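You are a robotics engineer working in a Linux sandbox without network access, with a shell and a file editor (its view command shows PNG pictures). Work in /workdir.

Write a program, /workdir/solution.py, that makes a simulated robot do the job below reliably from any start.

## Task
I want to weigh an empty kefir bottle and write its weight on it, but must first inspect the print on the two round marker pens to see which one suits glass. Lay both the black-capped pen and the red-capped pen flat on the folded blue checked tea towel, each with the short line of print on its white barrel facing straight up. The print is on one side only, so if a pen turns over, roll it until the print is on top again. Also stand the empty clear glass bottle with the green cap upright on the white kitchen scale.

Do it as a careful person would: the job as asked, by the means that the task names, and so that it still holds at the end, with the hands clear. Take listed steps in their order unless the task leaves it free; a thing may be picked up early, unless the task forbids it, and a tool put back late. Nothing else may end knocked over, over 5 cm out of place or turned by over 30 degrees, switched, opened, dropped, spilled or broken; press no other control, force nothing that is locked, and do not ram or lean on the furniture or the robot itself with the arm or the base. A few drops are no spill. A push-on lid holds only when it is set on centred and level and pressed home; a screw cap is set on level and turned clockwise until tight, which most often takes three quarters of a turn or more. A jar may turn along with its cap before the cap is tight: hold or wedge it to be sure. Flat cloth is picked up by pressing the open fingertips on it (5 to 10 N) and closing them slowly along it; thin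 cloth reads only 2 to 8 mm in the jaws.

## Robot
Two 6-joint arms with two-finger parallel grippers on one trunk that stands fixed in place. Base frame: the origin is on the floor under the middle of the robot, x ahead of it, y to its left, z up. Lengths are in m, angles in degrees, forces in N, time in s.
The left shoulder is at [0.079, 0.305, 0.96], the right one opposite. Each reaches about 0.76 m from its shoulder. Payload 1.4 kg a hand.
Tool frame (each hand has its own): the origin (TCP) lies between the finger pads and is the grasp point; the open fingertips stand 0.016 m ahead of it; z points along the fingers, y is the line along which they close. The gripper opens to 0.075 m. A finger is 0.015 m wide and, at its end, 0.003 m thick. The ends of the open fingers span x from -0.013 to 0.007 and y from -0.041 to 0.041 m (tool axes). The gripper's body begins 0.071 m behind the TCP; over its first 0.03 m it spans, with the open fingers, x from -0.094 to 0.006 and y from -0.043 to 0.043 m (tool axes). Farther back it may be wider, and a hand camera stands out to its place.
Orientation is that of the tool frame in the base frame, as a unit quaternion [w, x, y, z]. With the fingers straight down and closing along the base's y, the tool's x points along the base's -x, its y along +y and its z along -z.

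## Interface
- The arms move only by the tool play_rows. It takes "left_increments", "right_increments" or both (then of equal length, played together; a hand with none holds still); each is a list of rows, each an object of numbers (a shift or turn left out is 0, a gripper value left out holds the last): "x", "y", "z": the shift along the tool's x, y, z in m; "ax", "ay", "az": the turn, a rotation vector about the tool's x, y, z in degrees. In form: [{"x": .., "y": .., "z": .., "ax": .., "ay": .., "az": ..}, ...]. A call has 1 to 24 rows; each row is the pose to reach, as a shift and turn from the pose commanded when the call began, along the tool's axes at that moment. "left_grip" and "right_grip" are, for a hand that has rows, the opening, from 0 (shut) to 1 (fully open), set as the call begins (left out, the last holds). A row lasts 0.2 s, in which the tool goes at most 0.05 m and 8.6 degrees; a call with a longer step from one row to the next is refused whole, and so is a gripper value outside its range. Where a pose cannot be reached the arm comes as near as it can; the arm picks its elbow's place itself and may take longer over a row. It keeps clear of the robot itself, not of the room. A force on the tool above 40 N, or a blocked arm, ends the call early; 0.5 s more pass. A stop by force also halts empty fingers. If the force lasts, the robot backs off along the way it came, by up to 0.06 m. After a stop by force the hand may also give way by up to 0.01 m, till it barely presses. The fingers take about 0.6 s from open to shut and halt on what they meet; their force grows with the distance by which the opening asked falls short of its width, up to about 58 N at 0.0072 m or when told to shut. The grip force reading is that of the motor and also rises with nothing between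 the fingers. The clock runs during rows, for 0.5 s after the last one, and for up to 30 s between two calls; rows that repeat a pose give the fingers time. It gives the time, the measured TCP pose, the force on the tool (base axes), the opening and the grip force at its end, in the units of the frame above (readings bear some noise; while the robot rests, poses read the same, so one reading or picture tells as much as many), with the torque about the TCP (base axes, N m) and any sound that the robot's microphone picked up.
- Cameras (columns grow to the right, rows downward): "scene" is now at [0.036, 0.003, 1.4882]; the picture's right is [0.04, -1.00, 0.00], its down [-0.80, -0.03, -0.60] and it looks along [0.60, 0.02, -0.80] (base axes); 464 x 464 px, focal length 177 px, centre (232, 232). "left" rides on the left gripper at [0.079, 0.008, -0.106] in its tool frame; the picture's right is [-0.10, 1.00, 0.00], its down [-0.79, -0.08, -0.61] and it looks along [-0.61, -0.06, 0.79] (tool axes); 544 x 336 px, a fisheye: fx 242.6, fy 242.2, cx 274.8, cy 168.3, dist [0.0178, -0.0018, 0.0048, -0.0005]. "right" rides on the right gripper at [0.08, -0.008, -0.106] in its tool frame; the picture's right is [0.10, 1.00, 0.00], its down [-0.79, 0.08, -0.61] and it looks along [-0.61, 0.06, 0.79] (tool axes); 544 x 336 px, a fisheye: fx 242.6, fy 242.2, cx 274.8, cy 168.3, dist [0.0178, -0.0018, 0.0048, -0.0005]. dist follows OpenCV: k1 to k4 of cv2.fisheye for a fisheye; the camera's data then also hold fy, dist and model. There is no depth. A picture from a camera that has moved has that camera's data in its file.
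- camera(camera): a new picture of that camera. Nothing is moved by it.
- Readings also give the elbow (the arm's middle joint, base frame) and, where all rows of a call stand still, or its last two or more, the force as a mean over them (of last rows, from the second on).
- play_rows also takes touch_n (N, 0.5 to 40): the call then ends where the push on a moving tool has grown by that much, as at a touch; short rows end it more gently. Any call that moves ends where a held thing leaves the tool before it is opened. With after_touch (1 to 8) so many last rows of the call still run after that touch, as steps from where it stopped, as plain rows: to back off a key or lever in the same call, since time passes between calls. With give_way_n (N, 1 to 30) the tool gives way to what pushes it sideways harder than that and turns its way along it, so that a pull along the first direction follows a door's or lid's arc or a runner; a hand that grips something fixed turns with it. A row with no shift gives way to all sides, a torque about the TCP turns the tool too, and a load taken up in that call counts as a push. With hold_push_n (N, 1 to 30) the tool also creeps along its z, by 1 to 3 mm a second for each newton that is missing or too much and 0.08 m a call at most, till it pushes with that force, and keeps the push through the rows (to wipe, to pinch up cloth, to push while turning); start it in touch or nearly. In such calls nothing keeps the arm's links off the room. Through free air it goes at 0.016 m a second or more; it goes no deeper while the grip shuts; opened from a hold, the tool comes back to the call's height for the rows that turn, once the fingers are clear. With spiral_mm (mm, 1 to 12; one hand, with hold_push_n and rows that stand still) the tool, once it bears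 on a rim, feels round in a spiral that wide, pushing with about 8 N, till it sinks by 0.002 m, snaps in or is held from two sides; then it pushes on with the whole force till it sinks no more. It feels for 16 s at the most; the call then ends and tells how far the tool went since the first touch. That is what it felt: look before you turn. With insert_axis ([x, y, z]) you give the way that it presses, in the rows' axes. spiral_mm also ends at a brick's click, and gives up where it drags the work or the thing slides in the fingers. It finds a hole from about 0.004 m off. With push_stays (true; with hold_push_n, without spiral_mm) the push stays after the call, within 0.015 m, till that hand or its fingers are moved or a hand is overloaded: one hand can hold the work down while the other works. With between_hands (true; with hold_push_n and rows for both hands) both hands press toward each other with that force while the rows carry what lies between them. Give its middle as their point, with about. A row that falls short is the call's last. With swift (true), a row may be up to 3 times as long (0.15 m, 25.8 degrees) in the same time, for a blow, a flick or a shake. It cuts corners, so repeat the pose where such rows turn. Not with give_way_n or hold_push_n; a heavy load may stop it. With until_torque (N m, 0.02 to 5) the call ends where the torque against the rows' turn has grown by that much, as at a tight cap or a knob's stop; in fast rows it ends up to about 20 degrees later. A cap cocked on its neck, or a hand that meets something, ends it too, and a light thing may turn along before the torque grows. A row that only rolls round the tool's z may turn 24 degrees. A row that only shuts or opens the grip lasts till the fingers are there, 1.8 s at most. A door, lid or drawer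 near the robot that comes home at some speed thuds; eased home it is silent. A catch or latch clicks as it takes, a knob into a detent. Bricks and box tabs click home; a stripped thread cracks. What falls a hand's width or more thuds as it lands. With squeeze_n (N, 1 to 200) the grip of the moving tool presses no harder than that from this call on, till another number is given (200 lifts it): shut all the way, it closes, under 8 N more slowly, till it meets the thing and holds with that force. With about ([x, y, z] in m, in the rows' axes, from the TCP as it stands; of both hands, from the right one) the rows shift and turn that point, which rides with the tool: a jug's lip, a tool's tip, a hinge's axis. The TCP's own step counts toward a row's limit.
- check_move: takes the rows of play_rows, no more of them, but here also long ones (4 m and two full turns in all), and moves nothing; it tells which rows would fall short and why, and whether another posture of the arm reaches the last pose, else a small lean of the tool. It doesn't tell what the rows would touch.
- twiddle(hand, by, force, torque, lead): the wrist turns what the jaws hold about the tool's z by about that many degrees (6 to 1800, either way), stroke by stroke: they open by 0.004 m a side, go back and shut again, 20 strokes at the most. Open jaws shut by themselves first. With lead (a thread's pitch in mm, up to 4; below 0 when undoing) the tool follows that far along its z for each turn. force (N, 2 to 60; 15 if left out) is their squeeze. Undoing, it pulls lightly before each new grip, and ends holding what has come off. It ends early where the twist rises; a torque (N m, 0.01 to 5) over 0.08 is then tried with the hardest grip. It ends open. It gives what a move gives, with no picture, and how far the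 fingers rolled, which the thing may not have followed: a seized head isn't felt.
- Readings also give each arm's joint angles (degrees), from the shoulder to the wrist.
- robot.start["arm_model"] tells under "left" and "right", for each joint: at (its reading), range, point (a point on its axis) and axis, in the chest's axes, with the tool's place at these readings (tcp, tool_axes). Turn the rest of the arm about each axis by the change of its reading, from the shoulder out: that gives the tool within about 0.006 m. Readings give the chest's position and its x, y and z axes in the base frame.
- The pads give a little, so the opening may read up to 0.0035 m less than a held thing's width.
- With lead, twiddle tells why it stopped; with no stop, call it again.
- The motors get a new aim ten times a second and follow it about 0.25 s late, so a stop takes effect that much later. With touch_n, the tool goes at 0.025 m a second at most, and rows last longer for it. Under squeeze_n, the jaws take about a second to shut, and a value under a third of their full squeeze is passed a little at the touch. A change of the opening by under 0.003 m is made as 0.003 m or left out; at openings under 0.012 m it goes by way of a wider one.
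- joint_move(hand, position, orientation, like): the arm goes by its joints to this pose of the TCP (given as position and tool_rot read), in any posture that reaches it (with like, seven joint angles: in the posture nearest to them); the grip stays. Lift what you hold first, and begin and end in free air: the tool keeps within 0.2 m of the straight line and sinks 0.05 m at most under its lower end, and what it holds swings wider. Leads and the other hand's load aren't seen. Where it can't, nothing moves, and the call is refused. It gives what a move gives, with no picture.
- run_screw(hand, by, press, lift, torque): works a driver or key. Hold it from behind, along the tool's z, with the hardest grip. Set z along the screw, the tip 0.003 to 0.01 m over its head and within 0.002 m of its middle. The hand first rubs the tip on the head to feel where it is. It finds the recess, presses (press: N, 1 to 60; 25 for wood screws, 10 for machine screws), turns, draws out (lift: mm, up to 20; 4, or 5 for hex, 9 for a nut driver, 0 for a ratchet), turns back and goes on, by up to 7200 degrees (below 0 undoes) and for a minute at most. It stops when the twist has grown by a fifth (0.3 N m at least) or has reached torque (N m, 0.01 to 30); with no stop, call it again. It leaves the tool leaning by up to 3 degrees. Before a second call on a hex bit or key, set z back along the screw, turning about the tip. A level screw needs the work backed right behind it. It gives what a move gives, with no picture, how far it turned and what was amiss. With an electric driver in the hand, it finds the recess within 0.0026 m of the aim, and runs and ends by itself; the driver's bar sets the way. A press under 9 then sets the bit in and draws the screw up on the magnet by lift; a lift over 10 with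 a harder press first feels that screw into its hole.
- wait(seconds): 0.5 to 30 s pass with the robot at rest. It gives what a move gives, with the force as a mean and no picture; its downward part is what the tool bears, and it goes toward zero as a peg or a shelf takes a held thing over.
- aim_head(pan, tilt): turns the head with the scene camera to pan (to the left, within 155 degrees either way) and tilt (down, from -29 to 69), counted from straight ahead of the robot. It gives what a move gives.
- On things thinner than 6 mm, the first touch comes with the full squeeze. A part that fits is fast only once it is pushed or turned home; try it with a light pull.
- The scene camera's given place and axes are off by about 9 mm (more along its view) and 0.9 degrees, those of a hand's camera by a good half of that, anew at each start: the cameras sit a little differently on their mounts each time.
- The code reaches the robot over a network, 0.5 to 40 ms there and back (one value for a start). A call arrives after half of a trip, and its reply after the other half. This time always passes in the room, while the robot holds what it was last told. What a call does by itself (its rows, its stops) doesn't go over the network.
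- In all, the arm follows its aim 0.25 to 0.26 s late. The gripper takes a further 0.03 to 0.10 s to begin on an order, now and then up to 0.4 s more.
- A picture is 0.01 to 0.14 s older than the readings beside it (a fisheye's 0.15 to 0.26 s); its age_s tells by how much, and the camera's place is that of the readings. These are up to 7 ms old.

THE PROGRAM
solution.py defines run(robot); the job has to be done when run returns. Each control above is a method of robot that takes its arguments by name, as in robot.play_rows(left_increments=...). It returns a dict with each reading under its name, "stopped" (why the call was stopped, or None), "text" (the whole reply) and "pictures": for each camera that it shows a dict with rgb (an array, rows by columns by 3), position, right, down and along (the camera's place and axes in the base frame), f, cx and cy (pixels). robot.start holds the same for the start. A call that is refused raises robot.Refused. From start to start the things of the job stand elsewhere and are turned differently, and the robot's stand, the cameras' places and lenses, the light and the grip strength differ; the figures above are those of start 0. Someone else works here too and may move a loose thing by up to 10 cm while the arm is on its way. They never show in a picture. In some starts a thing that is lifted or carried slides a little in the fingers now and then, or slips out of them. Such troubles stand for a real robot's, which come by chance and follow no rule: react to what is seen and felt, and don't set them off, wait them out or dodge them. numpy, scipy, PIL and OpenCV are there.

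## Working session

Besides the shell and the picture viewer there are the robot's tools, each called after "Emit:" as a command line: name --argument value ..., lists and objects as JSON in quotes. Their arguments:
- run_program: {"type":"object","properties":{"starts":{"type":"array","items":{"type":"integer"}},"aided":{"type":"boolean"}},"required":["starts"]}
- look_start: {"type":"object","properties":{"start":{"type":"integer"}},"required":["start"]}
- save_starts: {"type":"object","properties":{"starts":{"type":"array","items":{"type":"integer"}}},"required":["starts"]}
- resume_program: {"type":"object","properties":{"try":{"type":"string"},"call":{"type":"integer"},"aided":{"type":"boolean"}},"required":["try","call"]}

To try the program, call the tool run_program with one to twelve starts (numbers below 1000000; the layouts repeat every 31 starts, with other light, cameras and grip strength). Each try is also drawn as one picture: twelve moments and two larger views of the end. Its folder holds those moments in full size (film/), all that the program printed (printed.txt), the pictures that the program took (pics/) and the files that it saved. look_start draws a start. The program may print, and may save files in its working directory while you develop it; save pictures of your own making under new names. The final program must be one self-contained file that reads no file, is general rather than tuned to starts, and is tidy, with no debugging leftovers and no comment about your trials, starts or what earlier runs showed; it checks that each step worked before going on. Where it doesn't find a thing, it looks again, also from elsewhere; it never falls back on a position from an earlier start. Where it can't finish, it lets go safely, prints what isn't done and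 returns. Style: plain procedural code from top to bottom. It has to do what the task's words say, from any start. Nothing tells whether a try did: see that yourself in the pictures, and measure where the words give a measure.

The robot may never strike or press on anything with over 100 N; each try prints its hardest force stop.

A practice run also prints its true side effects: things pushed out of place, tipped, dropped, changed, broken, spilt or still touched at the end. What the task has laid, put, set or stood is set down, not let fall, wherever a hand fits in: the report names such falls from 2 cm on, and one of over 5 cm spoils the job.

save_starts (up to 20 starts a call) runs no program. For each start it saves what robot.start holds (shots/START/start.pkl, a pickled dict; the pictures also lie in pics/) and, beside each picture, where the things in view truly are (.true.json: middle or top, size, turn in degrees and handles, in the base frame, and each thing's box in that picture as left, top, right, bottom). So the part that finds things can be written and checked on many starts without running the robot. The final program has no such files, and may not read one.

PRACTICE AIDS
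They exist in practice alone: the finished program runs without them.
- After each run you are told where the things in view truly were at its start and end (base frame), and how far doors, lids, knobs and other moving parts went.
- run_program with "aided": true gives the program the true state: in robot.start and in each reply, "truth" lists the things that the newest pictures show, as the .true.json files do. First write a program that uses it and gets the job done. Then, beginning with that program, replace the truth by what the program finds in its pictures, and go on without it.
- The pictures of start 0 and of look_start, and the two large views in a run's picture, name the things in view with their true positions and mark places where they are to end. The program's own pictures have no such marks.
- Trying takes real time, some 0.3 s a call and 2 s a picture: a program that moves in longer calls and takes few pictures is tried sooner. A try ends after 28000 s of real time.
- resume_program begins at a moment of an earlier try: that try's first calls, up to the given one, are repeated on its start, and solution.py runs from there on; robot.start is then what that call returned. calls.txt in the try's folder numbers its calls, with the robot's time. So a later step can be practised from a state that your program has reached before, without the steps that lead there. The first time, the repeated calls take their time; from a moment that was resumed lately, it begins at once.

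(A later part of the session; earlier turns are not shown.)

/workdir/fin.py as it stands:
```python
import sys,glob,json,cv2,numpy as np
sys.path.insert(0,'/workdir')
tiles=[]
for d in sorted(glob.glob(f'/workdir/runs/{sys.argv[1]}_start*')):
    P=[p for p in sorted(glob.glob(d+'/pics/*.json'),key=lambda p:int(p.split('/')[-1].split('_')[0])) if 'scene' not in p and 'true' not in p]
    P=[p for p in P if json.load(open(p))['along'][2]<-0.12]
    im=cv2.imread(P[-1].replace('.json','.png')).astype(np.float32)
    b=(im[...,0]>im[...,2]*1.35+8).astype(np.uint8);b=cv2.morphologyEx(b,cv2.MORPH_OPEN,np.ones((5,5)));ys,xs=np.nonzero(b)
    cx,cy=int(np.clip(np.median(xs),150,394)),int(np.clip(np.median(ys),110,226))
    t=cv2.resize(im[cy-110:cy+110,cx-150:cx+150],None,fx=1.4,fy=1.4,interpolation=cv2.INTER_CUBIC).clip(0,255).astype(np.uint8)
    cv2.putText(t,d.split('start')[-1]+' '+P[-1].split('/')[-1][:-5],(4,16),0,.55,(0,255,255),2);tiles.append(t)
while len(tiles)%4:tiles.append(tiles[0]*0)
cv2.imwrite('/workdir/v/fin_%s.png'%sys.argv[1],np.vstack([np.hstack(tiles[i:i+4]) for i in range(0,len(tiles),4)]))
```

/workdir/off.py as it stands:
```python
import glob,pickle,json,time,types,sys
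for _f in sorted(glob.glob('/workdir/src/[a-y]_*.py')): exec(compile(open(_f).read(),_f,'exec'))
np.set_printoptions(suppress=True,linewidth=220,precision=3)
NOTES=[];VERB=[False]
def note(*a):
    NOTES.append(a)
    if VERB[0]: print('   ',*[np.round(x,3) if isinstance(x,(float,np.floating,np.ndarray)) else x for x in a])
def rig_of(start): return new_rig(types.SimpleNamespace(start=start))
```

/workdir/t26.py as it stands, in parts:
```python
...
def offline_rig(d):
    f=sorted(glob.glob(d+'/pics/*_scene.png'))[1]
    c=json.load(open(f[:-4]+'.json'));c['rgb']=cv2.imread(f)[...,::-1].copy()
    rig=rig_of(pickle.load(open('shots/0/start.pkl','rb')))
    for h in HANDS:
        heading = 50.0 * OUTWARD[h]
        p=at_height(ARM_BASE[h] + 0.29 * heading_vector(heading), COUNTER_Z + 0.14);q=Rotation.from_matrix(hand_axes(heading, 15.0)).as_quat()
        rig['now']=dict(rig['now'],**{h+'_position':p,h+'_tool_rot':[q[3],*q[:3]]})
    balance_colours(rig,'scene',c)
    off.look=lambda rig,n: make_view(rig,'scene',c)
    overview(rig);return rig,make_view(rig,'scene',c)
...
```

View /workdir/v/mm.png

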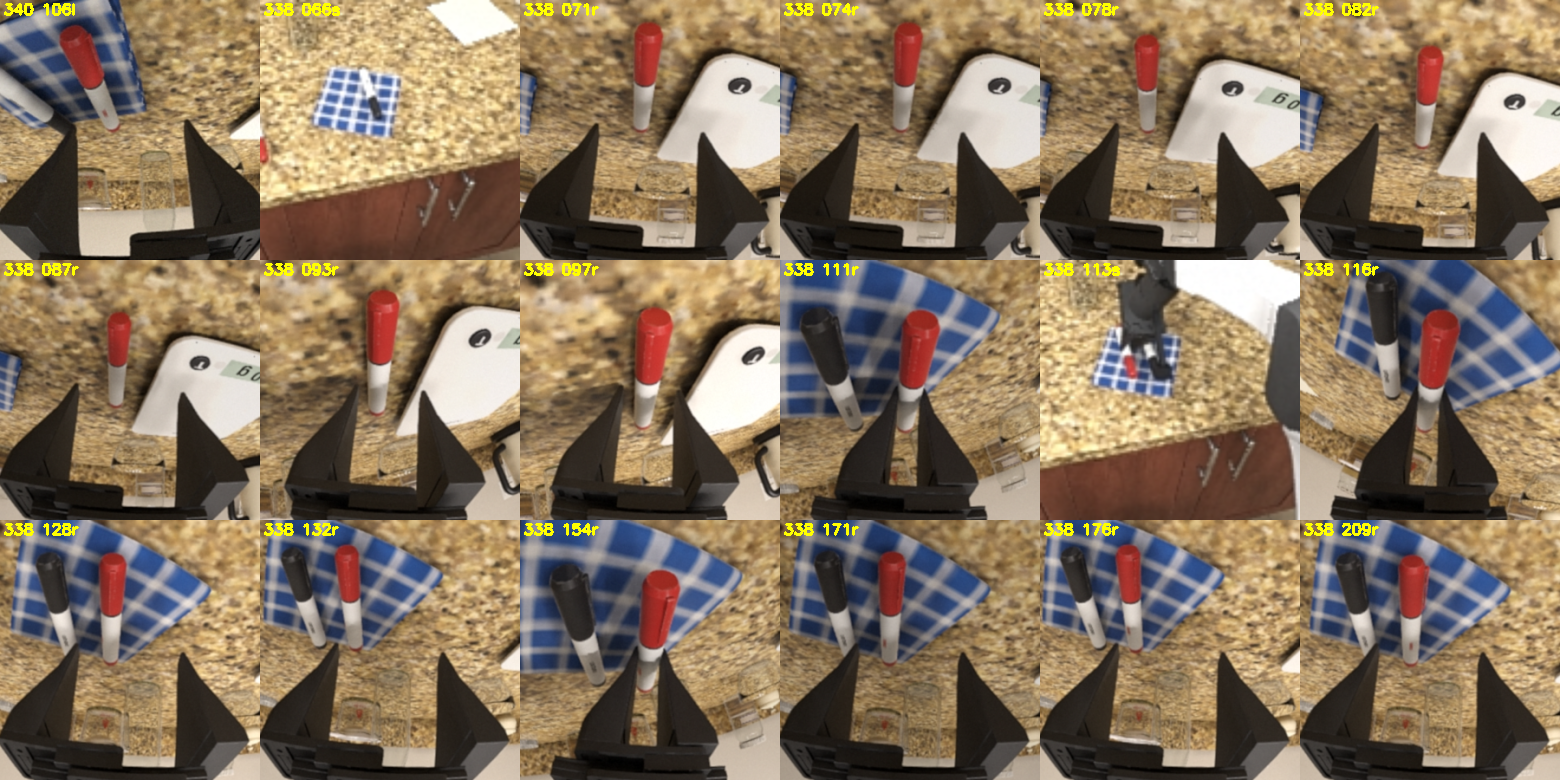

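Emit:
run_program --starts '[403,404,405,406,407,408,409,410,411,412,413]'

```text
start 403: the program ran to its end; ended at 256 s after 140 calls; force stops 0; side effects: none; picture: runs/026_start403/film.png
truly, at the start (base frame, m): marker pen middle [0.52, -0.295, 0.919], turned 150.0 degrees; folded tea towel middle [0.483, -0.108, 0.918], turned -101.0 degrees; marker pen middle [0.527, 0.081, 0.919], turned -12.0 degrees; glass bottle middle [0.715, 0.066, 1.023], turned -92.0 degrees; kitchen scale pan top [0.538, 0.22, 0.928], turned -90.0 degrees; kitchen scale tare button middle [0.434, 0.165, 0.929], slid to -0.0 (shut 0.0, open 0.002); kitchen scale middle [0.52, 0.22, 0.919], turned -90.0 degrees; top left unit drawer middle [0.577, 0.45, 0.786], slid to 0.0 (shut 0.0, open 0.475); dial middle [0.66, 0.54, 0.958], turned to 0.0 degrees (shut 0.0, open 355.0); kitchen timer middle [0.66, 0.54, 0.927], turned -80.0 degrees
truly, at the end (base frame, m): marker pen middle [0.474, -0.129, 0.936], turned 155.0 degrees; folded tea towel middle [0.483, -0.108, 0.918], turned -101.0 degrees; marker pen middle [0.492, -0.09, 0.936], turned -24.0 degrees; glass bottle middle [0.547, 0.218, 1.041], turned -83.0 degrees; kitchen scale pan top [0.538, 0.22, 0.928], turned -90.0 degrees; wooden spoon middle [0.42, -0.85, 0.918], turned -90.0 degrees; kitchen scale middle [0.52, 0.22, 0.919], turned -90.0 degrees; dial middle [0.66, 0.54, 0.958], turned to 0.0 degrees (shut 0.0, open 355.0); top left unit drawer middle [0.577, 0.45, 0.786], slid to 0.0 (shut 0.0, open 0.475); kitchen timer middle [0.66, 0.54, 0.927], turned -80.0 degrees; green bottle cap middle [0.547, 0.218, 1.149], turned -83.0 degrees
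truly, parts that move: kitchen scale tare button slides from 0 (shut) to 2 (open) mm: -0 at the start, -0 to -0 on the way, -0 at the end; top left unit drawer slides from 0 (shut) to 475 (open) mm: 0 at the start, 0 to 0 on the way, 0 at the end; dial turns from 0 (shut) to 355 (open) degrees: 0 at the start, 0 to 0 on the way, 0 at the end; left middle cupboard door turns from 0 (shut) to 108 (open) degrees: 0 at the start, 0 to 0 on the way, 0 at the end

start 404: the program ran to its end; ended at 241 s after 139 calls; force stops 0; side effects: none; picture: runs/026_start404/film.png
truly, at the start (base frame, m): marker pen middle [0.573, -0.304, 0.919], turned 140.0 degrees; folded tea towel middle [0.45, -0.116, 0.918], turned 61.0 degrees; marker pen middle [0.435, 0.088, 0.919], turned -167.0 degrees; glass bottle middle [0.615, 0.059, 1.023], turned 27.0 degrees; kitchen scale pan top [0.538, 0.22, 0.928], turned -90.0 degrees; kitchen scale tare button middle [0.434, 0.165, 0.929], slid to -0.0 (shut 0.0, open 0.002); kitchen scale middle [0.52, 0.22, 0.919], turned -90.0 degrees; top left unit drawer middle [0.577, 0.45, 0.786], slid to 0.0 (shut 0.0, open 0.475); green bottle cap middle [0.615, 0.059, 1.131], turned 27.0 degrees; dial middle [0.66, 0.54, 0.958], turned to 0.0 degrees (shut 0.0, open 355.0); kitchen timer middle [0.66, 0.54, 0.927], turned -80.0 degrees
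truly, at the end (base frame, m): marker pen middle [0.452, -0.137, 0.936], turned -168.0 degrees; folded tea towel middle [0.45, -0.116, 0.918], turned 61.0 degrees; marker pen middle [0.443, -0.094, 0.936], turned -168.0 degrees; glass bottle middle [0.548, 0.218, 1.041], turned 40.0 degrees; kitchen scale pan top [0.538, 0.22, 0.928], turned -90.0 degrees; wooden spoon middle [0.42, -0.85, 0.918], turned -90.0 degrees; kitchen scale middle [0.52, 0.22, 0.919], turned -90.0 degrees; dial middle [0.66, 0.54, 0.958], turned to 0.0 degrees (shut 0.0, open 355.0); green bottle cap middle [0.548, 0.218, 1.149], turned 40.0 degrees; top left unit drawer middle [0.577, 0.45, 0.786], slid to 0.0 (shut 0.0, open 0.475); kitchen timer middle [0.66, 0.54, 0.927], turned -80.0 degrees
truly, parts that move: kitchen scale tare button slides from 0 (shut) to 2 (open) mm: -0 at the start, -0 to -0 on the way, -0 at the end; top left unit drawer slides from 0 (shut) to 475 (open) mm: 0 at the start, 0 to 0 on the way, 0 at the end; dial turns from 0 (shut) to 355 (open) degrees: 0 at the start, 0 to 0 on the way, 0 at the end; left middle cupboard door turns from 0 (shut) to 108 (open) degrees: 0 at the start, 0 to 0 on the way, 0 at the end; kettle switch turns from 0 (shut) to 14 (open) degrees: 0 at the start, 0 to 0 on the way, 0 at the end

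start 405: the program ran to its end; ended at 301 s after 175 calls; force stops 0; side effects: none; picture: runs/026_start405/film.png
truly, at the start (base frame, m): marker pen middle [0.553, -0.259, 0.919], turned 141.0 degrees; folded tea towel middle [0.479, -0.057, 0.918], turned -120.0 degrees; marker pen middle [0.483, 0.129, 0.919], turned -180.0 degrees; glass bottle middle [0.706, 0.049, 1.023], turned 18.0 degrees; kitchen scale pan top [0.588, 0.27, 0.928], turned -90.0 degrees; kitchen scale middle [0.57, 0.27, 0.919], turned -90.0 degrees; top left unit drawer middle [0.627, 0.5, 0.786], slid to 0.0 (shut 0.0, open 0.475); right middle cupboard door middle [0.429, -0.399, 0.515], turned to 0.0 degrees (shut 0.0, open 108.0); second left unit drawer middle [0.627, 0.5, 0.641], slid to 0.0 (shut 0.0, open 0.475)
truly, at the end (base frame, m): marker pen middle [0.47, -0.079, 0.936], turned 155.0 degrees; folded tea towel middle [0.478, -0.058, 0.918], turned -120.0 degrees; marker pen middle [0.49, -0.026, 0.936], turned 157.0 degrees; glass bottle middle [0.594, 0.269, 1.041], turned 41.0 degrees; kitchen scale pan top [0.588, 0.27, 0.928], turned -90.0 degrees; wooden spoon middle [0.47, -0.8, 0.918], turned -90.0 degrees; kitchen scale middle [0.57, 0.27, 0.919], turned -90.0 degrees
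truly, parts that move: top left unit drawer slides from 0 (shut) to 475 (open) mm: 0 at the start, 0 to 0 on the way, 0 at the end; right middle cupboard door turns from 0 (shut) to 108 (open) degrees: 0 at the start, 0 to 0 on the way, 0 at the end; second left unit drawer slides from 0 (shut) to 475 (open) mm: 0 at the start, 0 to 0 on the way, 0 at the end; kitchen scale tare button slides from 0 (shut) to 2 (open) mm: -0 at the start, -0 to -0 on the way, -0 at the end; left middle cupboard door turns from 0 (shut) to 108 (open) degrees: 0 at the start, 0 to 0 on the way, 0 at the end; dial turns from 0 (shut) to 355 (open) degrees: 0 at the start, 0 to 0 on the way, 0 at the end

start 406: the program ran to its end; ended at 256 s after 153 calls; force stops 0; side effects: none; picture: runs/026_start406/film.png
truly, at the start (base frame, m): marker pen middle [0.482, -0.401, 0.919], turned -156.0 degrees; folded tea towel middle [0.614, -0.146, 0.918], turned 27.0 degrees; marker pen middle [0.459, -0.023, 0.919], turned 101.0 degrees; glass bottle middle [0.7, 0.02, 1.023], turned -90.0 degrees; kitchen scale pan top [0.588, 0.17, 0.928], turned -90.0 degrees; kitchen scale tare button middle [0.484, 0.115, 0.929], slid to -0.0 (shut 0.0, open 0.002); kitchen scale middle [0.57, 0.17, 0.919], turned -90.0 degrees; top left unit drawer middle [0.627, 0.4, 0.786], slid to 0.0 (shut 0.0, open 0.475); right middle cupboard door middle [0.429, -0.499, 0.515], turned to 0.0 degrees (shut 0.0, open 108.0); wooden spoon middle [0.47, -0.9, 0.918], turned -90.0 degrees; second left unit drawer middle [0.627, 0.4, 0.641], slid to 0.0 (shut 0.0, open 0.475); kitchen timer middle [0.71, 0.49, 0.927], turned -80.0 degrees
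truly, at the end (base frame, m): marker pen middle [0.621, -0.167, 0.936], turned -155.0 degrees; folded tea towel middle [0.616, -0.146, 0.918], turned 27.0 degrees; marker pen middle [0.609, -0.123, 0.936], turned 24.0 degrees; glass bottle middle [0.597, 0.171, 1.041], turned -80.0 degrees; kitchen scale pan top [0.588, 0.17, 0.928], turned -90.0 degrees
truly, parts that move: kitchen scale tare button slides from 0 (shut) to 2 (open) mm: -0 at the start, -0 to -0 on the way, -0 at the end; top left unit drawer slides from 0 (shut) to 475 (open) mm: 0 at the start, 0 to 0 on the way, 0 at the end; right middle cupboard door turns from 0 (shut) to 108 (open) degrees: 0 at the start, 0 to 0 on the way, 0 at the end; second left unit drawer slides from 0 (shut) to 475 (open) mm: 0 at the start, 0 to 0 on the way, 0 at the end; dial turns from 0 (shut) to 355 (open) degrees: 0 at the start, 0 to 0 on the way, 0 at the end; left middle cupboard door turns from 0 (shut) to 108 (open) degrees: 0 at the start, 0 to 0 on the way, 0 at the end; kettle switch turns from 0 (shut) to 14 (open) degrees: 0 at the start, 0 to 0 on the way, 0 at the end

start 407: the program ran to its end; ended at 267 s after 156 calls; force stops 0; side effects: none; picture: runs/026_start407/film.png
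truly, at the start (base frame, m): marker pen middle [0.518, -0.318, 0.919], turned 156.0 degrees; folded tea towel middle [0.502, -0.161, 0.918], turned 176.0 degrees; marker pen middle [0.471, 0.018, 0.919], turned 36.0 degrees; glass bottle middle [0.726, -0.048, 1.023], turned 89.0 degrees; kitchen scale pan top [0.588, 0.17, 0.928], turned -90.0 degrees; kitchen scale tare button middle [0.484, 0.115, 0.929], slid to -0.0 (shut 0.0, open 0.002); kitchen scale middle [0.57, 0.17, 0.919], turned -90.0 degrees; top left unit drawer middle [0.627, 0.4, 0.786], slid to 0.0 (shut 0.0, open 0.475); second left unit drawer middle [0.627, 0.4, 0.641], slid to 0.0 (shut 0.0, open 0.475); left middle cupboard door middle [0.429, -0.101, 0.515], turned to 0.0 degrees (shut 0.0, open 108.0); right middle cupboard door middle [0.429, -0.499, 0.515], turned to 0.0 degrees (shut 0.0, open 108.0); kitchen timer middle [0.71, 0.49, 0.927], turned -80.0 degrees
truly, at the end (base frame, m): marker pen middle [0.5, -0.184, 0.936], turned -180.0 degrees; folded tea towel middle [0.503, -0.16, 0.918], turned 176.0 degrees; marker pen middle [0.506, -0.139, 0.936], turned 0.0 degrees; glass bottle middle [0.588, 0.167, 1.041], turned 110.0 degrees; kitchen scale pan top [0.588, 0.17, 0.928], turned -90.0 degrees
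truly, parts that move: kitchen scale tare button slides from 0 (shut) to 2 (open) mm: -0 at the start, -0 to -0 on the way, -0 at the end; top left unit drawer slides from 0 (shut) to 475 (open) mm: 0 at the start, 0 to 0 on the way, 0 at the end; second left unit drawer slides from 0 (shut) to 475 (open) mm: 0 at the start, 0 to 0 on the way, 0 at the end; left middle cupboard door turns from 0 (shut) to 108 (open) degrees: 0 at the start, 0 to 0 on the way, 0 at the end; right middle cupboard door turns from 0 (shut) to 108 (open) degrees: 0 at the start, 0 to 0 on the way, 0 at the end; dial turns from 0 (shut) to 355 (open) degrees: 0 at the start, 0 to 0 on the way, 0 at the end; kettle switch turns from 0 (shut) to 14 (open) degrees: 0 at the start, 0 to 0 on the way, 0 at the end

start 408: the program ran to its end; ended at 264 s after 149 calls; force stops 0; side effects: none; picture: runs/026_start408/film.png
truly, at the start (base frame, m): marker pen middle [0.503, -0.386, 0.919], turned 24.0 degrees; folded tea towel middle [0.433, -0.106, 0.918], turned -119.0 degrees; marker pen middle [0.511, 0.049, 0.919], turned 168.0 degrees; glass bottle middle [0.659, -0.095, 1.023], turned -124.0 degrees; kitchen scale pan top [0.538, 0.17, 0.928], turned -90.0 degrees; kitchen scale tare button middle [0.434, 0.115, 0.929], slid to -0.0 (shut 0.0, open 0.002); top left unit drawer middle [0.577, 0.4, 0.786], slid to 0.0 (shut 0.0, open 0.475); kitchen scale middle [0.52, 0.17, 0.919], turned -90.0 degrees; second left unit drawer middle [0.577, 0.4, 0.641], slid to 0.0 (shut 0.0, open 0.475); kitchen timer middle [0.66, 0.49, 0.927], turned -80.0 degrees; dial middle [0.66, 0.49, 0.958], turned to 0.0 degrees (shut 0.0, open 355.0); right middle cupboard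 door middle [0.379, -0.499, 0.515], turned to 0.0 degrees (shut 0.0, open 108.0)
truly, at the end (base frame, m): marker pen middle [0.43, -0.132, 0.936], turned -13.0 degrees; folded tea towel middle [0.433, -0.106, 0.918], turned -120.0 degrees; marker pen middle [0.438, -0.082, 0.936], turned 168.0 degrees; glass bottle middle [0.541, 0.17, 1.041], turned -102.0 degrees; kitchen scale pan top [0.538, 0.17, 0.928], turned -90.0 degrees; dial middle [0.66, 0.49, 0.958], turned to 0.0 degrees (shut 0.0, open 355.0); kitchen timer middle [0.66, 0.49, 0.927], turned -80.0 degrees; top left unit drawer middle [0.577, 0.4, 0.786], slid to 0.0 (shut 0.0, open 0.475)
truly, parts that move: kitchen scale tare button slides from 0 (shut) to 2 (open) mm: -0 at the start, -0 to -0 on the way, -0 at the end; top left unit drawer slides from 0 (shut) to 475 (open) mm: 0 at the start, 0 to 0 on the way, 0 at the end; second left unit drawer slides from 0 (shut) to 475 (open) mm: 0 at the start, 0 to 0 on the way, 0 at the end; dial turns from 0 (shut) to 355 (open) degrees: 0 at the start, 0 to 0 on the way, 0 at the end; right middle cupboard door turns from 0 (shut) to 108 (open) degrees: 0 at the start, 0 to 0 on the way, 0 at the end; left middle cupboard door turns from 0 (shut) to 108 (open) degrees: 0 at the start, 0 to 0 on the way, 0 at the end; kettle switch turns from 0 (shut) to 14 (open) degrees: 0 at the start, 0 to 0 on the way, 0 at the end

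start 409: the program ran to its end; ended at 257 s after 150 calls; force stops 0; side effects: none; picture: runs/026_start409/film.png
truly, at the start (base frame, m): marker pen middle [0.465, -0.225, 0.919], turned -138.0 degrees; folded tea towel middle [0.494, -0.021, 0.918], turned -59.0 degrees; marker pen middle [0.483, 0.137, 0.919], turned -173.0 degrees; glass bottle middle [0.722, 0.088, 1.023], turned 84.0 degrees; kitchen scale pan top [0.588, 0.27, 0.928], turned -90.0 degrees; kitchen scale tare button middle [0.484, 0.215, 0.929], slid to -0.0 (shut 0.0, open 0.002); kitchen scale middle [0.57, 0.27, 0.919], turned -90.0 degrees; top left unit drawer middle [0.627, 0.5, 0.786], slid to 0.0 (shut 0.0, open 0.475); right middle cupboard door middle [0.429, -0.399, 0.515], turned to 0.0 degrees (shut 0.0, open 108.0)
truly, at the end (base frame, m): marker pen middle [0.487, -0.04, 0.936], turned 167.0 degrees; folded tea towel middle [0.494, -0.021, 0.918], turned -59.0 degrees; marker pen middle [0.499, 0.003, 0.936], turned 168.0 degrees; glass bottle middle [0.588, 0.268, 1.041], turned 99.0 degrees; kitchen scale pan top [0.588, 0.27, 0.928], turned -90.0 degrees; wooden spoon middle [0.47, -0.8, 0.918], turned -90.0 degrees; kitchen scale middle [0.57, 0.27, 0.919], turned -90.0 degrees; green bottle cap middle [0.588, 0.268, 1.149], turned 99.0 degrees
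truly, parts that move: kitchen scale tare button slides from 0 (shut) to 2 (open) mm: -0 at the start, -0 to -0 on the way, -0 at the end; top left unit drawer slides from 0 (shut) to 475 (open) mm: 0 at the start, 0 to 0 on the way, 0 at the end; right middle cupboard door turns from 0 (shut) to 108 (open) degrees: 0 at the start, 0 to 0 on the way, 0 at the end; left middle cupboard door turns from 0 (shut) to 108 (open) degrees: 0 at the start, 0 to 0 on the way, 0 at the end; dial turns from 0 (shut) to 355 (open) degrees: 0 at the start, 0 to 0 on the way, 0 at the end; kettle switch turns from 0 (shut) to 14 (open) degrees: 0 at the start, 0 to 0 on the way, 0 at the end

start 410: the program ran to its end; ended at 326 s after 199 calls; force stops 0; side effects: none; picture: runs/026_start410/film.png
truly, at the start (base frame, m): marker pen middle [0.524, -0.344, 0.919], turned -70.0 degrees; folded tea towel middle [0.512, -0.054, 0.918], turned -168.0 degrees; marker pen middle [0.483, 0.123, 0.919], turned -38.0 degrees; glass bottle middle [0.685, 0.044, 1.023], turned -17.0 degrees; kitchen scale pan top [0.538, 0.27, 0.928], turned -90.0 degrees; kitchen scale tare button middle [0.434, 0.215, 0.929], slid to -0.0 (shut 0.0, open 0.002); kitchen scale middle [0.52, 0.27, 0.919], turned -90.0 degrees; right middle cupboard door middle [0.379, -0.399, 0.515], turned to 0.0 degrees (shut 0.0, open 108.0); top left unit drawer middle [0.577, 0.5, 0.786], slid to 0.0 (shut 0.0, open 0.475); muslin jar cover middle [0.73, -0.39, 0.91], its own corners [[0.635, -0.328, 0.91], [0.668, -0.485, 0.91], [0.825, -0.452, 0.91], [0.792, -0.295, 0.91]], 100% lying open; dial middle [0.66, 0.59, 0.958], turned to 0.0 degrees (shut 0.0, open 355.0)
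truly, at the end (base frame, m): marker pen middle [0.501, -0.077, 0.936], turned -26.0 degrees; folded tea towel middle [0.513, -0.054, 0.918], turned -169.0 degrees; marker pen middle [0.522, -0.037, 0.936], turned -25.0 degrees; glass bottle middle [0.549, 0.263, 1.041], turned 0.0 degrees; kitchen scale pan top [0.538, 0.27, 0.928], turned -90.0 degrees; wooden spoon middle [0.42, -0.8, 0.918], turned -90.0 degrees; kitchen scale middle [0.52, 0.27, 0.919], turned -90.0 degrees; green bottle cap middle [0.549, 0.263, 1.149], turned 0.0 degrees; top left unit drawer middle [0.577, 0.5, 0.786], slid to 0.0 (shut 0.0, open 0.475); dial middle [0.66, 0.59, 0.958], turned to 0.0 degrees (shut 0.0, open 355.0); kitchen timer middle [0.66, 0.59, 0.927], turned -80.0 degrees
truly, parts that move: kitchen scale tare button slides from 0 (shut) to 2 (open) mm: -0 at the start, -0 to -0 on the way, -0 at the end; right middle cupboard door turns from 0 (shut) to 108 (open) degrees: 0 at the start, 0 to 0 on the way, 0 at the end; top left unit drawer slides from 0 (shut) to 475 (open) mm: 0 at the start, 0 to 0 on the way, 0 at the end; dial turns from 0 (shut) to 355 (open) degrees: 0 at the start, 0 to 0 on the way, 0 at the end; left middle cupboard door turns from 0 (shut) to 108 (open) degrees: 0 at the start, 0 to 0 on the way, 0 at the end

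start 411: the program ran to its end; ended at 353 s after 214 calls; force stops 0; side effects: none; picture: runs/026_start411/film.png
truly, at the start (base frame, m): marker pen middle [0.529, -0.387, 0.919], turned 115.0 degrees; folded tea towel middle [0.548, -0.185, 0.918], turned -54.0 degrees; marker pen middle [0.531, 0.004, 0.919], turned -11.0 degrees; glass bottle middle [0.752, -0.066, 1.023], turned 84.0 degrees; kitchen scale pan top [0.588, 0.17, 0.928], turned -90.0 degrees; kitchen scale tare button middle [0.484, 0.115, 0.929], slid to -0.0 (shut 0.0, open 0.002); kitchen scale middle [0.57, 0.17, 0.919], turned -90.0 degrees; top left unit drawer middle [0.627, 0.4, 0.786], slid to 0.0 (shut 0.0, open 0.475); right middle cupboard door middle [0.429, -0.499, 0.515], turned to 0.0 degrees (shut 0.0, open 108.0); wooden spoon middle [0.47, -0.9, 0.918], turned -90.0 degrees; second left unit drawer middle [0.627, 0.4, 0.641], slid to 0.0 (shut 0.0, open 0.475); kitchen timer middle [0.71, 0.49, 0.927], turned -80.0 degrees
truly, at the end (base frame, m): marker pen middle [0.543, -0.203, 0.936], turned 169.0 degrees; folded tea towel middle [0.548, -0.184, 0.918], turned -54.0 degrees; marker pen middle [0.554, -0.162, 0.936], turned -11.0 degrees; glass bottle middle [0.6, 0.178, 1.041], turned 107.0 degrees; kitchen scale pan top [0.588, 0.17, 0.928], turned -90.0 degrees
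truly, parts that move: kitchen scale tare button slides from 0 (shut) to 2 (open) mm: -0 at the start, -0 to -0 on the way, -0 at the end; top left unit drawer slides from 0 (shut) to 475 (open) mm: 0 at the start, 0 to 0 on the way, 0 at the end; right middle cupboard door turns from 0 (shut) to 108 (open) degrees: 0 at the start, 0 to 0 on the way, 0 at the end; second left unit drawer slides from 0 (shut) to 475 (open) mm: 0 at the start, 0 to 0 on the way, 0 at the end; dial turns from 0 (shut) to 355 (open) degrees: 0 at the start, 0 to 0 on the way, 0 at the end; left middle cupboard door turns from 0 (shut) to 108 (open) degrees: 0 at the start, 0 to 0 on the way, 0 at the end; kettle switch turns from 0 (shut) to 14 (open) degrees: 0 at the start, 0 to 0 on the way, 0 at the end

start 412: the program ran to its end; ended at 407 s after 262 calls; force stops 0; side effects: none; picture: runs/026_start412/film.png
truly, at the start (base frame, m): marker pen middle [0.397, -0.209, 0.919], turned -129.0 degrees; folded tea towel middle [0.57, -0.113, 0.918], turned -5.0 degrees; marker pen middle [0.4, 0.086, 0.919], turned 160.0 degrees; glass bottle middle [0.589, 0.059, 1.023], turned -72.0 degrees; kitchen scale pan top [0.538, 0.22, 0.928], turned -90.0 degrees; kitchen scale tare button middle [0.434, 0.165, 0.929], slid to -0.0 (shut 0.0, open 0.002); kitchen scale middle [0.52, 0.22, 0.919], turned -90.0 degrees; green bottle cap middle [0.589, 0.059, 1.131], turned -72.0 degrees; top left unit drawer middle [0.577, 0.45, 0.786], slid to 0.0 (shut 0.0, open 0.475); dial middle [0.66, 0.54, 0.958], turned to 0.0 degrees (shut 0.0, open 355.0); kitchen timer middle [0.66, 0.54, 0.927], turned -80.0 degrees; small glass bowl middle [0.73, 0.17, 0.939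], turned -90.0 degrees
truly, at the end (base frame, m): marker pen middle [0.569, -0.134, 0.936], turned -168.0 degrees; folded tea towel middle [0.57, -0.114, 0.918], turned -5.0 degrees; marker pen middle [0.563, -0.088, 0.936], turned -168.0 degrees; glass bottle middle [0.541, 0.22, 1.041], turned -59.0 degrees; kitchen scale pan top [0.538, 0.22, 0.928], turned -90.0 degrees; wooden spoon middle [0.42, -0.85, 0.918], turned -90.0 degrees; green bottle cap middle [0.541, 0.22, 1.149], turned -59.0 degrees; kitchen scale middle [0.52, 0.22, 0.919], turned -90.0 degrees; dial middle [0.66, 0.54, 0.958], turned to 0.0 degrees (shut 0.0, open 355.0); top left unit drawer middle [0.577, 0.45, 0.786], slid to 0.0 (shut 0.0, open 0.475); kitchen timer middle [0.66, 0.54, 0.927], turned -80.0 degrees
truly, parts that move: kitchen scale tare button slides from 0 (shut) to 2 (open) mm: -0 at the start, -0 to -0 on the way, -0 at the end; top left unit drawer slides from 0 (shut) to 475 (open) mm: 0 at the start, 0 to 0 on the way, 0 at the end; dial turns from 0 (shut) to 355 (open) degrees: 0 at the start, 0 to 0 on the way, 0 at the end; left middle cupboard door turns from 0 (shut) to 108 (open) degrees: 0 at the start, 0 to 0 on the way, 0 at the end; kettle switch turns from 0 (shut) to 14 (open) degrees: 0 at the start, 0 to 0 on the way, 0 at the end

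start 413: the program ran to its end; ended at 301 s after 175 calls; force stops 0; side effects: none; picture: runs/026_start413/film.png
truly, at the start (base frame, m): marker pen middle [0.606, -0.311, 0.919], turned -13.0 degrees; folded tea towel middle [0.571, -0.095, 0.918], turned -158.0 degrees; marker pen middle [0.456, 0.095, 0.919], turned 167.0 degrees; glass bottle middle [0.725, 0.004, 1.023], turned -98.0 degrees; kitchen scale pan top [0.588, 0.22, 0.928], turned -90.0 degrees; kitchen scale tare button middle [0.484, 0.165, 0.929], slid to -0.0 (shut 0.0, open 0.002); kitchen scale middle [0.57, 0.22, 0.919], turned -90.0 degrees; top left unit drawer middle [0.627, 0.45, 0.786], slid to 0.0 (shut 0.0, open 0.475); right middle cupboard door middle [0.429, -0.449, 0.515], turned to 0.0 degrees (shut 0.0, open 108.0); second left unit drawer middle [0.627, 0.45, 0.641], slid to 0.0 (shut 0.0, open 0.475)
truly, at the end (base frame, m): marker pen middle [0.581, -0.119, 0.936], turned 11.0 degrees; folded tea towel middle [0.572, -0.095, 0.918], turned -159.0 degrees; marker pen middle [0.567, -0.071, 0.936], turned -169.0 degrees; glass bottle middle [0.599, 0.22, 1.041], turned -82.0 degrees; kitchen scale pan top [0.588, 0.22, 0.928], turned -90.0 degrees; wooden spoon middle [0.47, -0.85, 0.918], turned -90.0 degrees
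truly, parts that move: kitchen scale tare button slides from 0 (shut) to 2 (open) mm: -0 at the start, -0 to -0 on the way, -0 at the end; top left unit drawer slides from 0 (shut) to 475 (open) mm: 0 at the start, 0 to 0 on the way, 0 at the end; right middle cupboard door turns from 0 (shut) to 108 (open) degrees: 0 at the start, 0 to 0 on the way, 0 at the end; second left unit drawer slides from 0 (shut) to 475 (open) mm: 0 at the start, 0 to 0 on the way, 0 at the end; left middle cupboard door turns from 0 (shut) to 108 (open) degrees: 0 at the start, 0 to 0 on the way, 0 at the end; dial turns from 0 (shut) to 355 (open) degrees: 0 at the start, 0 to 0 on the way, 0 at the end; kettle switch turns from 0 (shut) to 14 (open) degrees: 0 at the start, 0 to 0 on the way, 0 at the end
```

```bash
cd /workdir && cat runs/026_*/printed.txt; python3 fin.py 026; for s in 405 410 411 412 413; do echo $s $(ls runs/026_start$s/pics/*.png | xargs -n1 basename | sed 's/_\(.\).*/\1/' | tail -n +8 | tr '\n' ' '); done
```

```text
405 024s 028r 034r 040r 051r 053s 063r 067s 071l 076l 083l 093l 095s 107l 111s 115r 118s 123l 126l 129l 159s 162l 166l 169l 184s 203s
410 023s 027r 033r 039r 053r 056s 069r 073s 077l 081l 085l 089l 094l 098l 103l 113l 115s 118l 130l 133l 139l 145l 156l 159s 162l 173l 177s 180r 184s 187l 191l 194l 215s 234s
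411 024s 028r 034r 039r 050r 052s 065r 069s 074r 076r 082r 089s 093r 096r 100r 104r 110r 115r 124r 126s 129r 140r 145r 151r 155r 165r 167s 170r 181r 184s 187r 191s 195r 199r 202r 226s 247s
412 021s 025r 031r 037r 047r 049s 062r 067s 072r 075r 079r 084r 090r 096r 107r 109s 112r 121r 126r 132r 136r 146r 148s 151r 161r 166r 170r 174r 183r 185s 188r 199r 203r 210r 214r 225r 227s 230r 241r 244s 247r 251s 254l 257l 261l 279s 297s
413 024s 028r 033r 039r 049r 051s 064r 068s 072l 078l 083l 093l 109r 115r 119r 128r 131s 141r 144s 147r 151s 156l 159l 162l 186s 206s
```

View /workdir/v/fin_026.png

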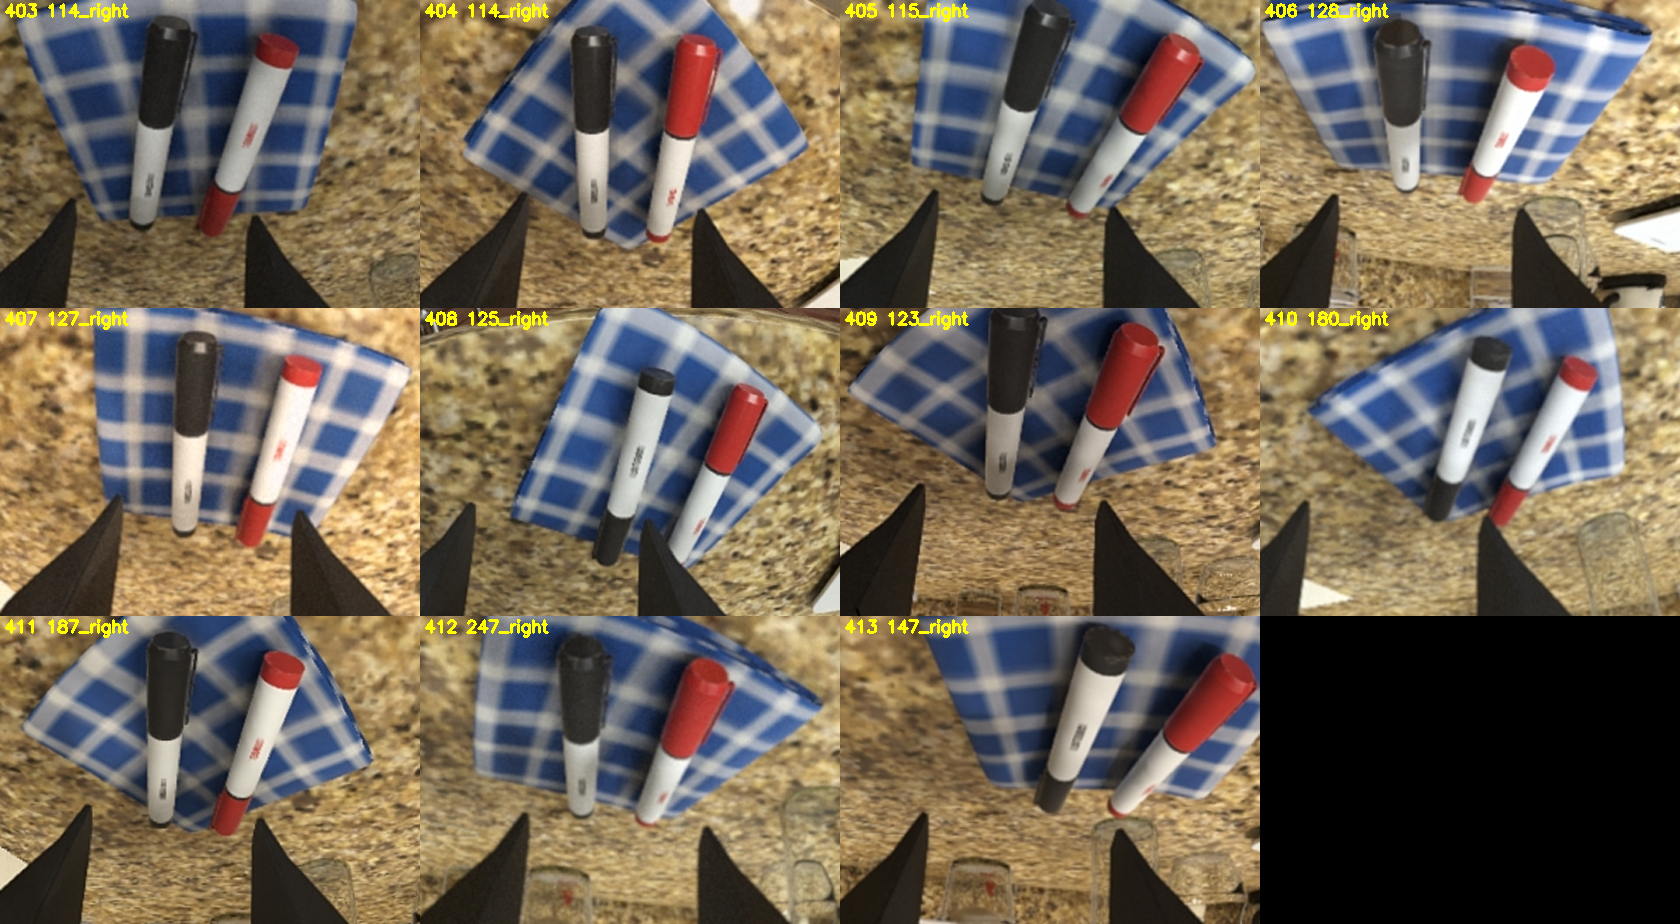

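```bash
cd /workdir && grep -il "stop\|left the\|thud" runs/025_*/calls.txt runs/026_*/calls.txt; sed -n '118,128p' runs/026_start405/calls.txt | cut -c1-160; python3 - <<'E'
import glob,cv2,numpy as np,json
from off import *
T=[]
for run,L in (('405','118s 159s 203s'),('410','023s 073s 077l'),('411','024s 069s 074r 089s 093r 115r'),('412','021s 067s 072r 084r 096r 121r')):
    for a in L.split():
        f=glob.glob(f'runs/026_start{run}/pics/{a[:3]}_{a[3]}*.png')[0];im=cv2.imread(f)
        if a[3]=='s':
            c=json.load(open(f[:-4]+'.json'));d=(np.array([0.6,0.1,0.98])-c['position'])@np.array([c['right'],c['down'],c['along']]).T;u,v=(c['f']*d[:2]/d[2]+[c['cx'],c['cy']]).astype(int)
            im=im[v-65:v+65,u-65:u+65]
        else: im=im[0:300,122:422]
        im=cv2.resize(im,(230,230),interpolation=cv2.INTER_CUBIC);cv2.putText(im,run+' '+a,(3,14),0,.5,(255,0,0),2);T.append(im)
cv2.imwrite('v/mm.png',np.vstack([np.hstack(T[i:i+6]) for i in range(0,len(T),6)]))
E
```

```text
118 207.7 s play_rows
119 209.2 s play_rows
120 210.8 s play_rows
121 212.3 s play_rows
122 213.4 s play_rows
123 215.5 s play_rows
124 217.1 s play_rows
125 219.2 s play_rows
126 221.3 s play_rows
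127 224.2 s play_rows
128 225.9 s play_rows
```

View /workdir/v/mm.png

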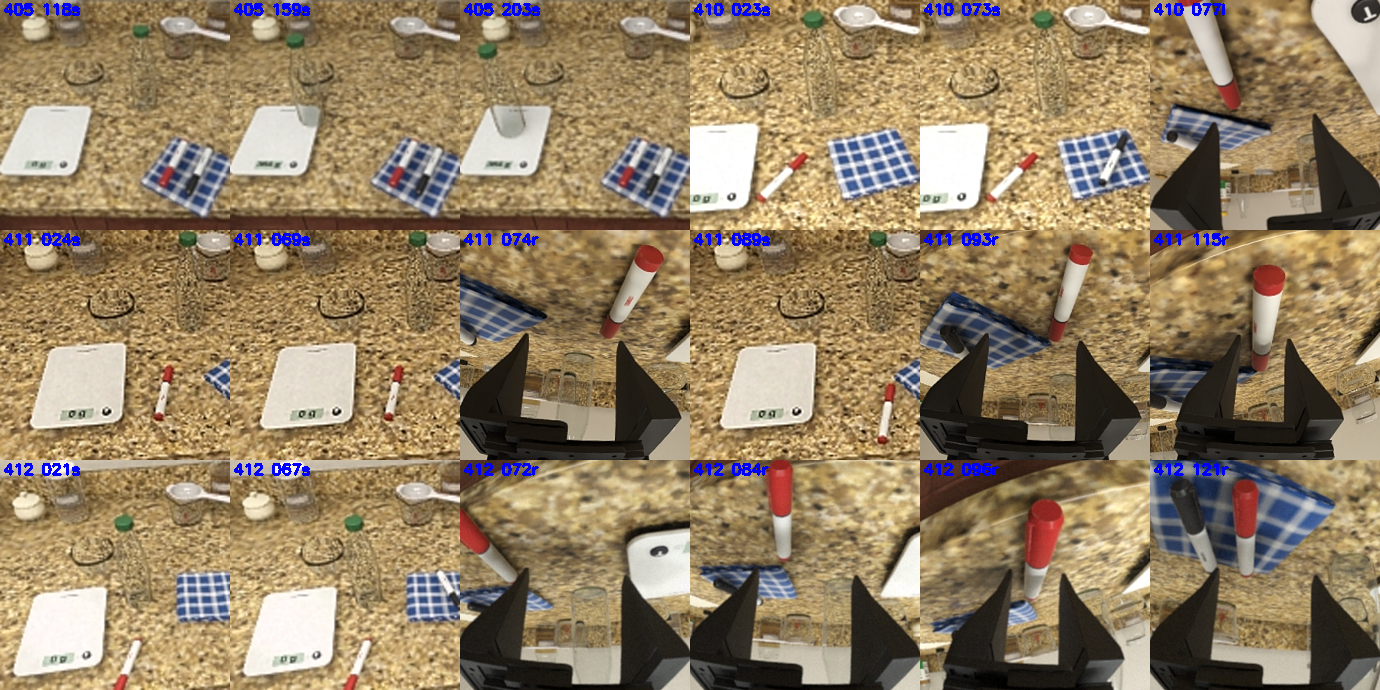

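```bash
cd /workdir && cmp solution.py dev/final_v2.py && cmp solution.py runs/026_start405/solution.py && sed -n '108,140p' runs/026_start405/calls.txt | tr '\n' ';' ; cat > solution.py <<'E'
def run(robot):
    s = robot.start
    print({k: s[k] for k in s if k in ('stopped', 'left_opening', 'left_position') or 'sound' in k or 'heard' in k})
E
```

```text
108 195.7 s camera;109 197.8 s play_rows;110 198.9 s play_rows;111 199.8 s play_rows;112 200.8 s play_rows;113 201.7 s play_rows;114 202.6 s play_rows;115 203.9 s play_rows;116 204.6 s play_rows;117 206.2 s play_rows;118 207.7 s play_rows;119 209.2 s play_rows;120 210.8 s play_rows;121 212.3 s play_rows;122 213.4 s play_rows;123 215.5 s play_rows;124 217.1 s play_rows;125 219.2 s play_rows;126 221.3 s play_rows;127 224.2 s play_rows;128 225.9 s play_rows;129 226.8 s play_rows;130 227.7 s play_rows;131 230.4 s play_rows;132 235.3 s play_rows;133 237.4 s wait;134 237.4 s camera;135 244.5 s play_rows;136 246.6 s wait;137 246.6 s camera;138 249.4 s play_rows;139 251.5 s wait;140 251.5 s camera;
```

Emit:
resume_program --try "026_start405" --call 128

```text
start 405: the program ran to its end; ended at 226 s after 0 calls; force stops 0; side effects: none; picture: runs/027_start405/film.png
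truly, at the start (base frame, m): marker pen middle [0.553, -0.259, 0.919], turned 141.0 degrees; folded tea towel middle [0.479, -0.057, 0.918], turned -120.0 degrees; marker pen middle [0.483, 0.129, 0.919], turned -180.0 degrees; glass bottle middle [0.706, 0.049, 1.023], turned 18.0 degrees; kitchen scale pan top [0.588, 0.27, 0.928], turned -90.0 degrees; kitchen scale middle [0.57, 0.27, 0.919], turned -90.0 degrees; top left unit drawer middle [0.627, 0.5, 0.786], slid to 0.0 (shut 0.0, open 0.475); right middle cupboard door middle [0.429, -0.399, 0.515], turned to 0.0 degrees (shut 0.0, open 108.0); second left unit drawer middle [0.627, 0.5, 0.641], slid to 0.0 (shut 0.0, open 0.475)
truly, at the end (base frame, m): marker pen middle [0.47, -0.079, 0.936], turned 155.0 degrees; folded tea towel middle [0.478, -0.058, 0.918], turned -120.0 degrees; marker pen middle [0.49, -0.026, 0.936], turned 157.0 degrees; glass bottle middle [0.633, 0.201, 1.041], turned 33.0 degrees; kitchen scale pan top [0.588, 0.27, 0.928], turned -90.0 degrees; green bottle cap middle [0.633, 0.201, 1.149], turned 33.0 degrees; kitchen scale middle [0.57, 0.27, 0.919], turned -90.0 degrees; small glass bowl middle [0.78, 0.22, 0.939], turned -90.0 degrees; wooden spoon middle [0.47, -0.8, 0.918], turned -90.0 degrees; white jar lid middle [1.04, 0.31, 1.073], turned -82.0 degrees
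truly, parts that move: top left unit drawer slides from 0 (shut) to 475 (open) mm: 0 at the start, 0 to 0 on the way, 0 at the end; right middle cupboard door turns from 0 (shut) to 108 (open) degrees: 0 at the start, 0 to 0 on the way, 0 at the end; second left unit drawer slides from 0 (shut) to 475 (open) mm: 0 at the start, 0 to 0 on the way, 0 at the end; left middle cupboard door turns from 0 (shut) to 108 (open) degrees: 0 at the start, 0 to 0 on the way, 0 at the end; dial turns from 0 (shut) to 355 (open) degrees: 0 at the start, 0 to 0 on the way, 0 at the end
{'stopped': 'stopped in row 5 (left hand): the held thing left the tool; the commanded pose is now the measured one', 'left_position': [0.6281, 0.2232, 1.2137], 'left_opening': 0.0}
```

```bash
cd /workdir && cp dev/final_v2.py solution.py && cmp solution.py runs/026_start405/solution.py && wc -l solution.py
```

```text
1768 solution.py
```

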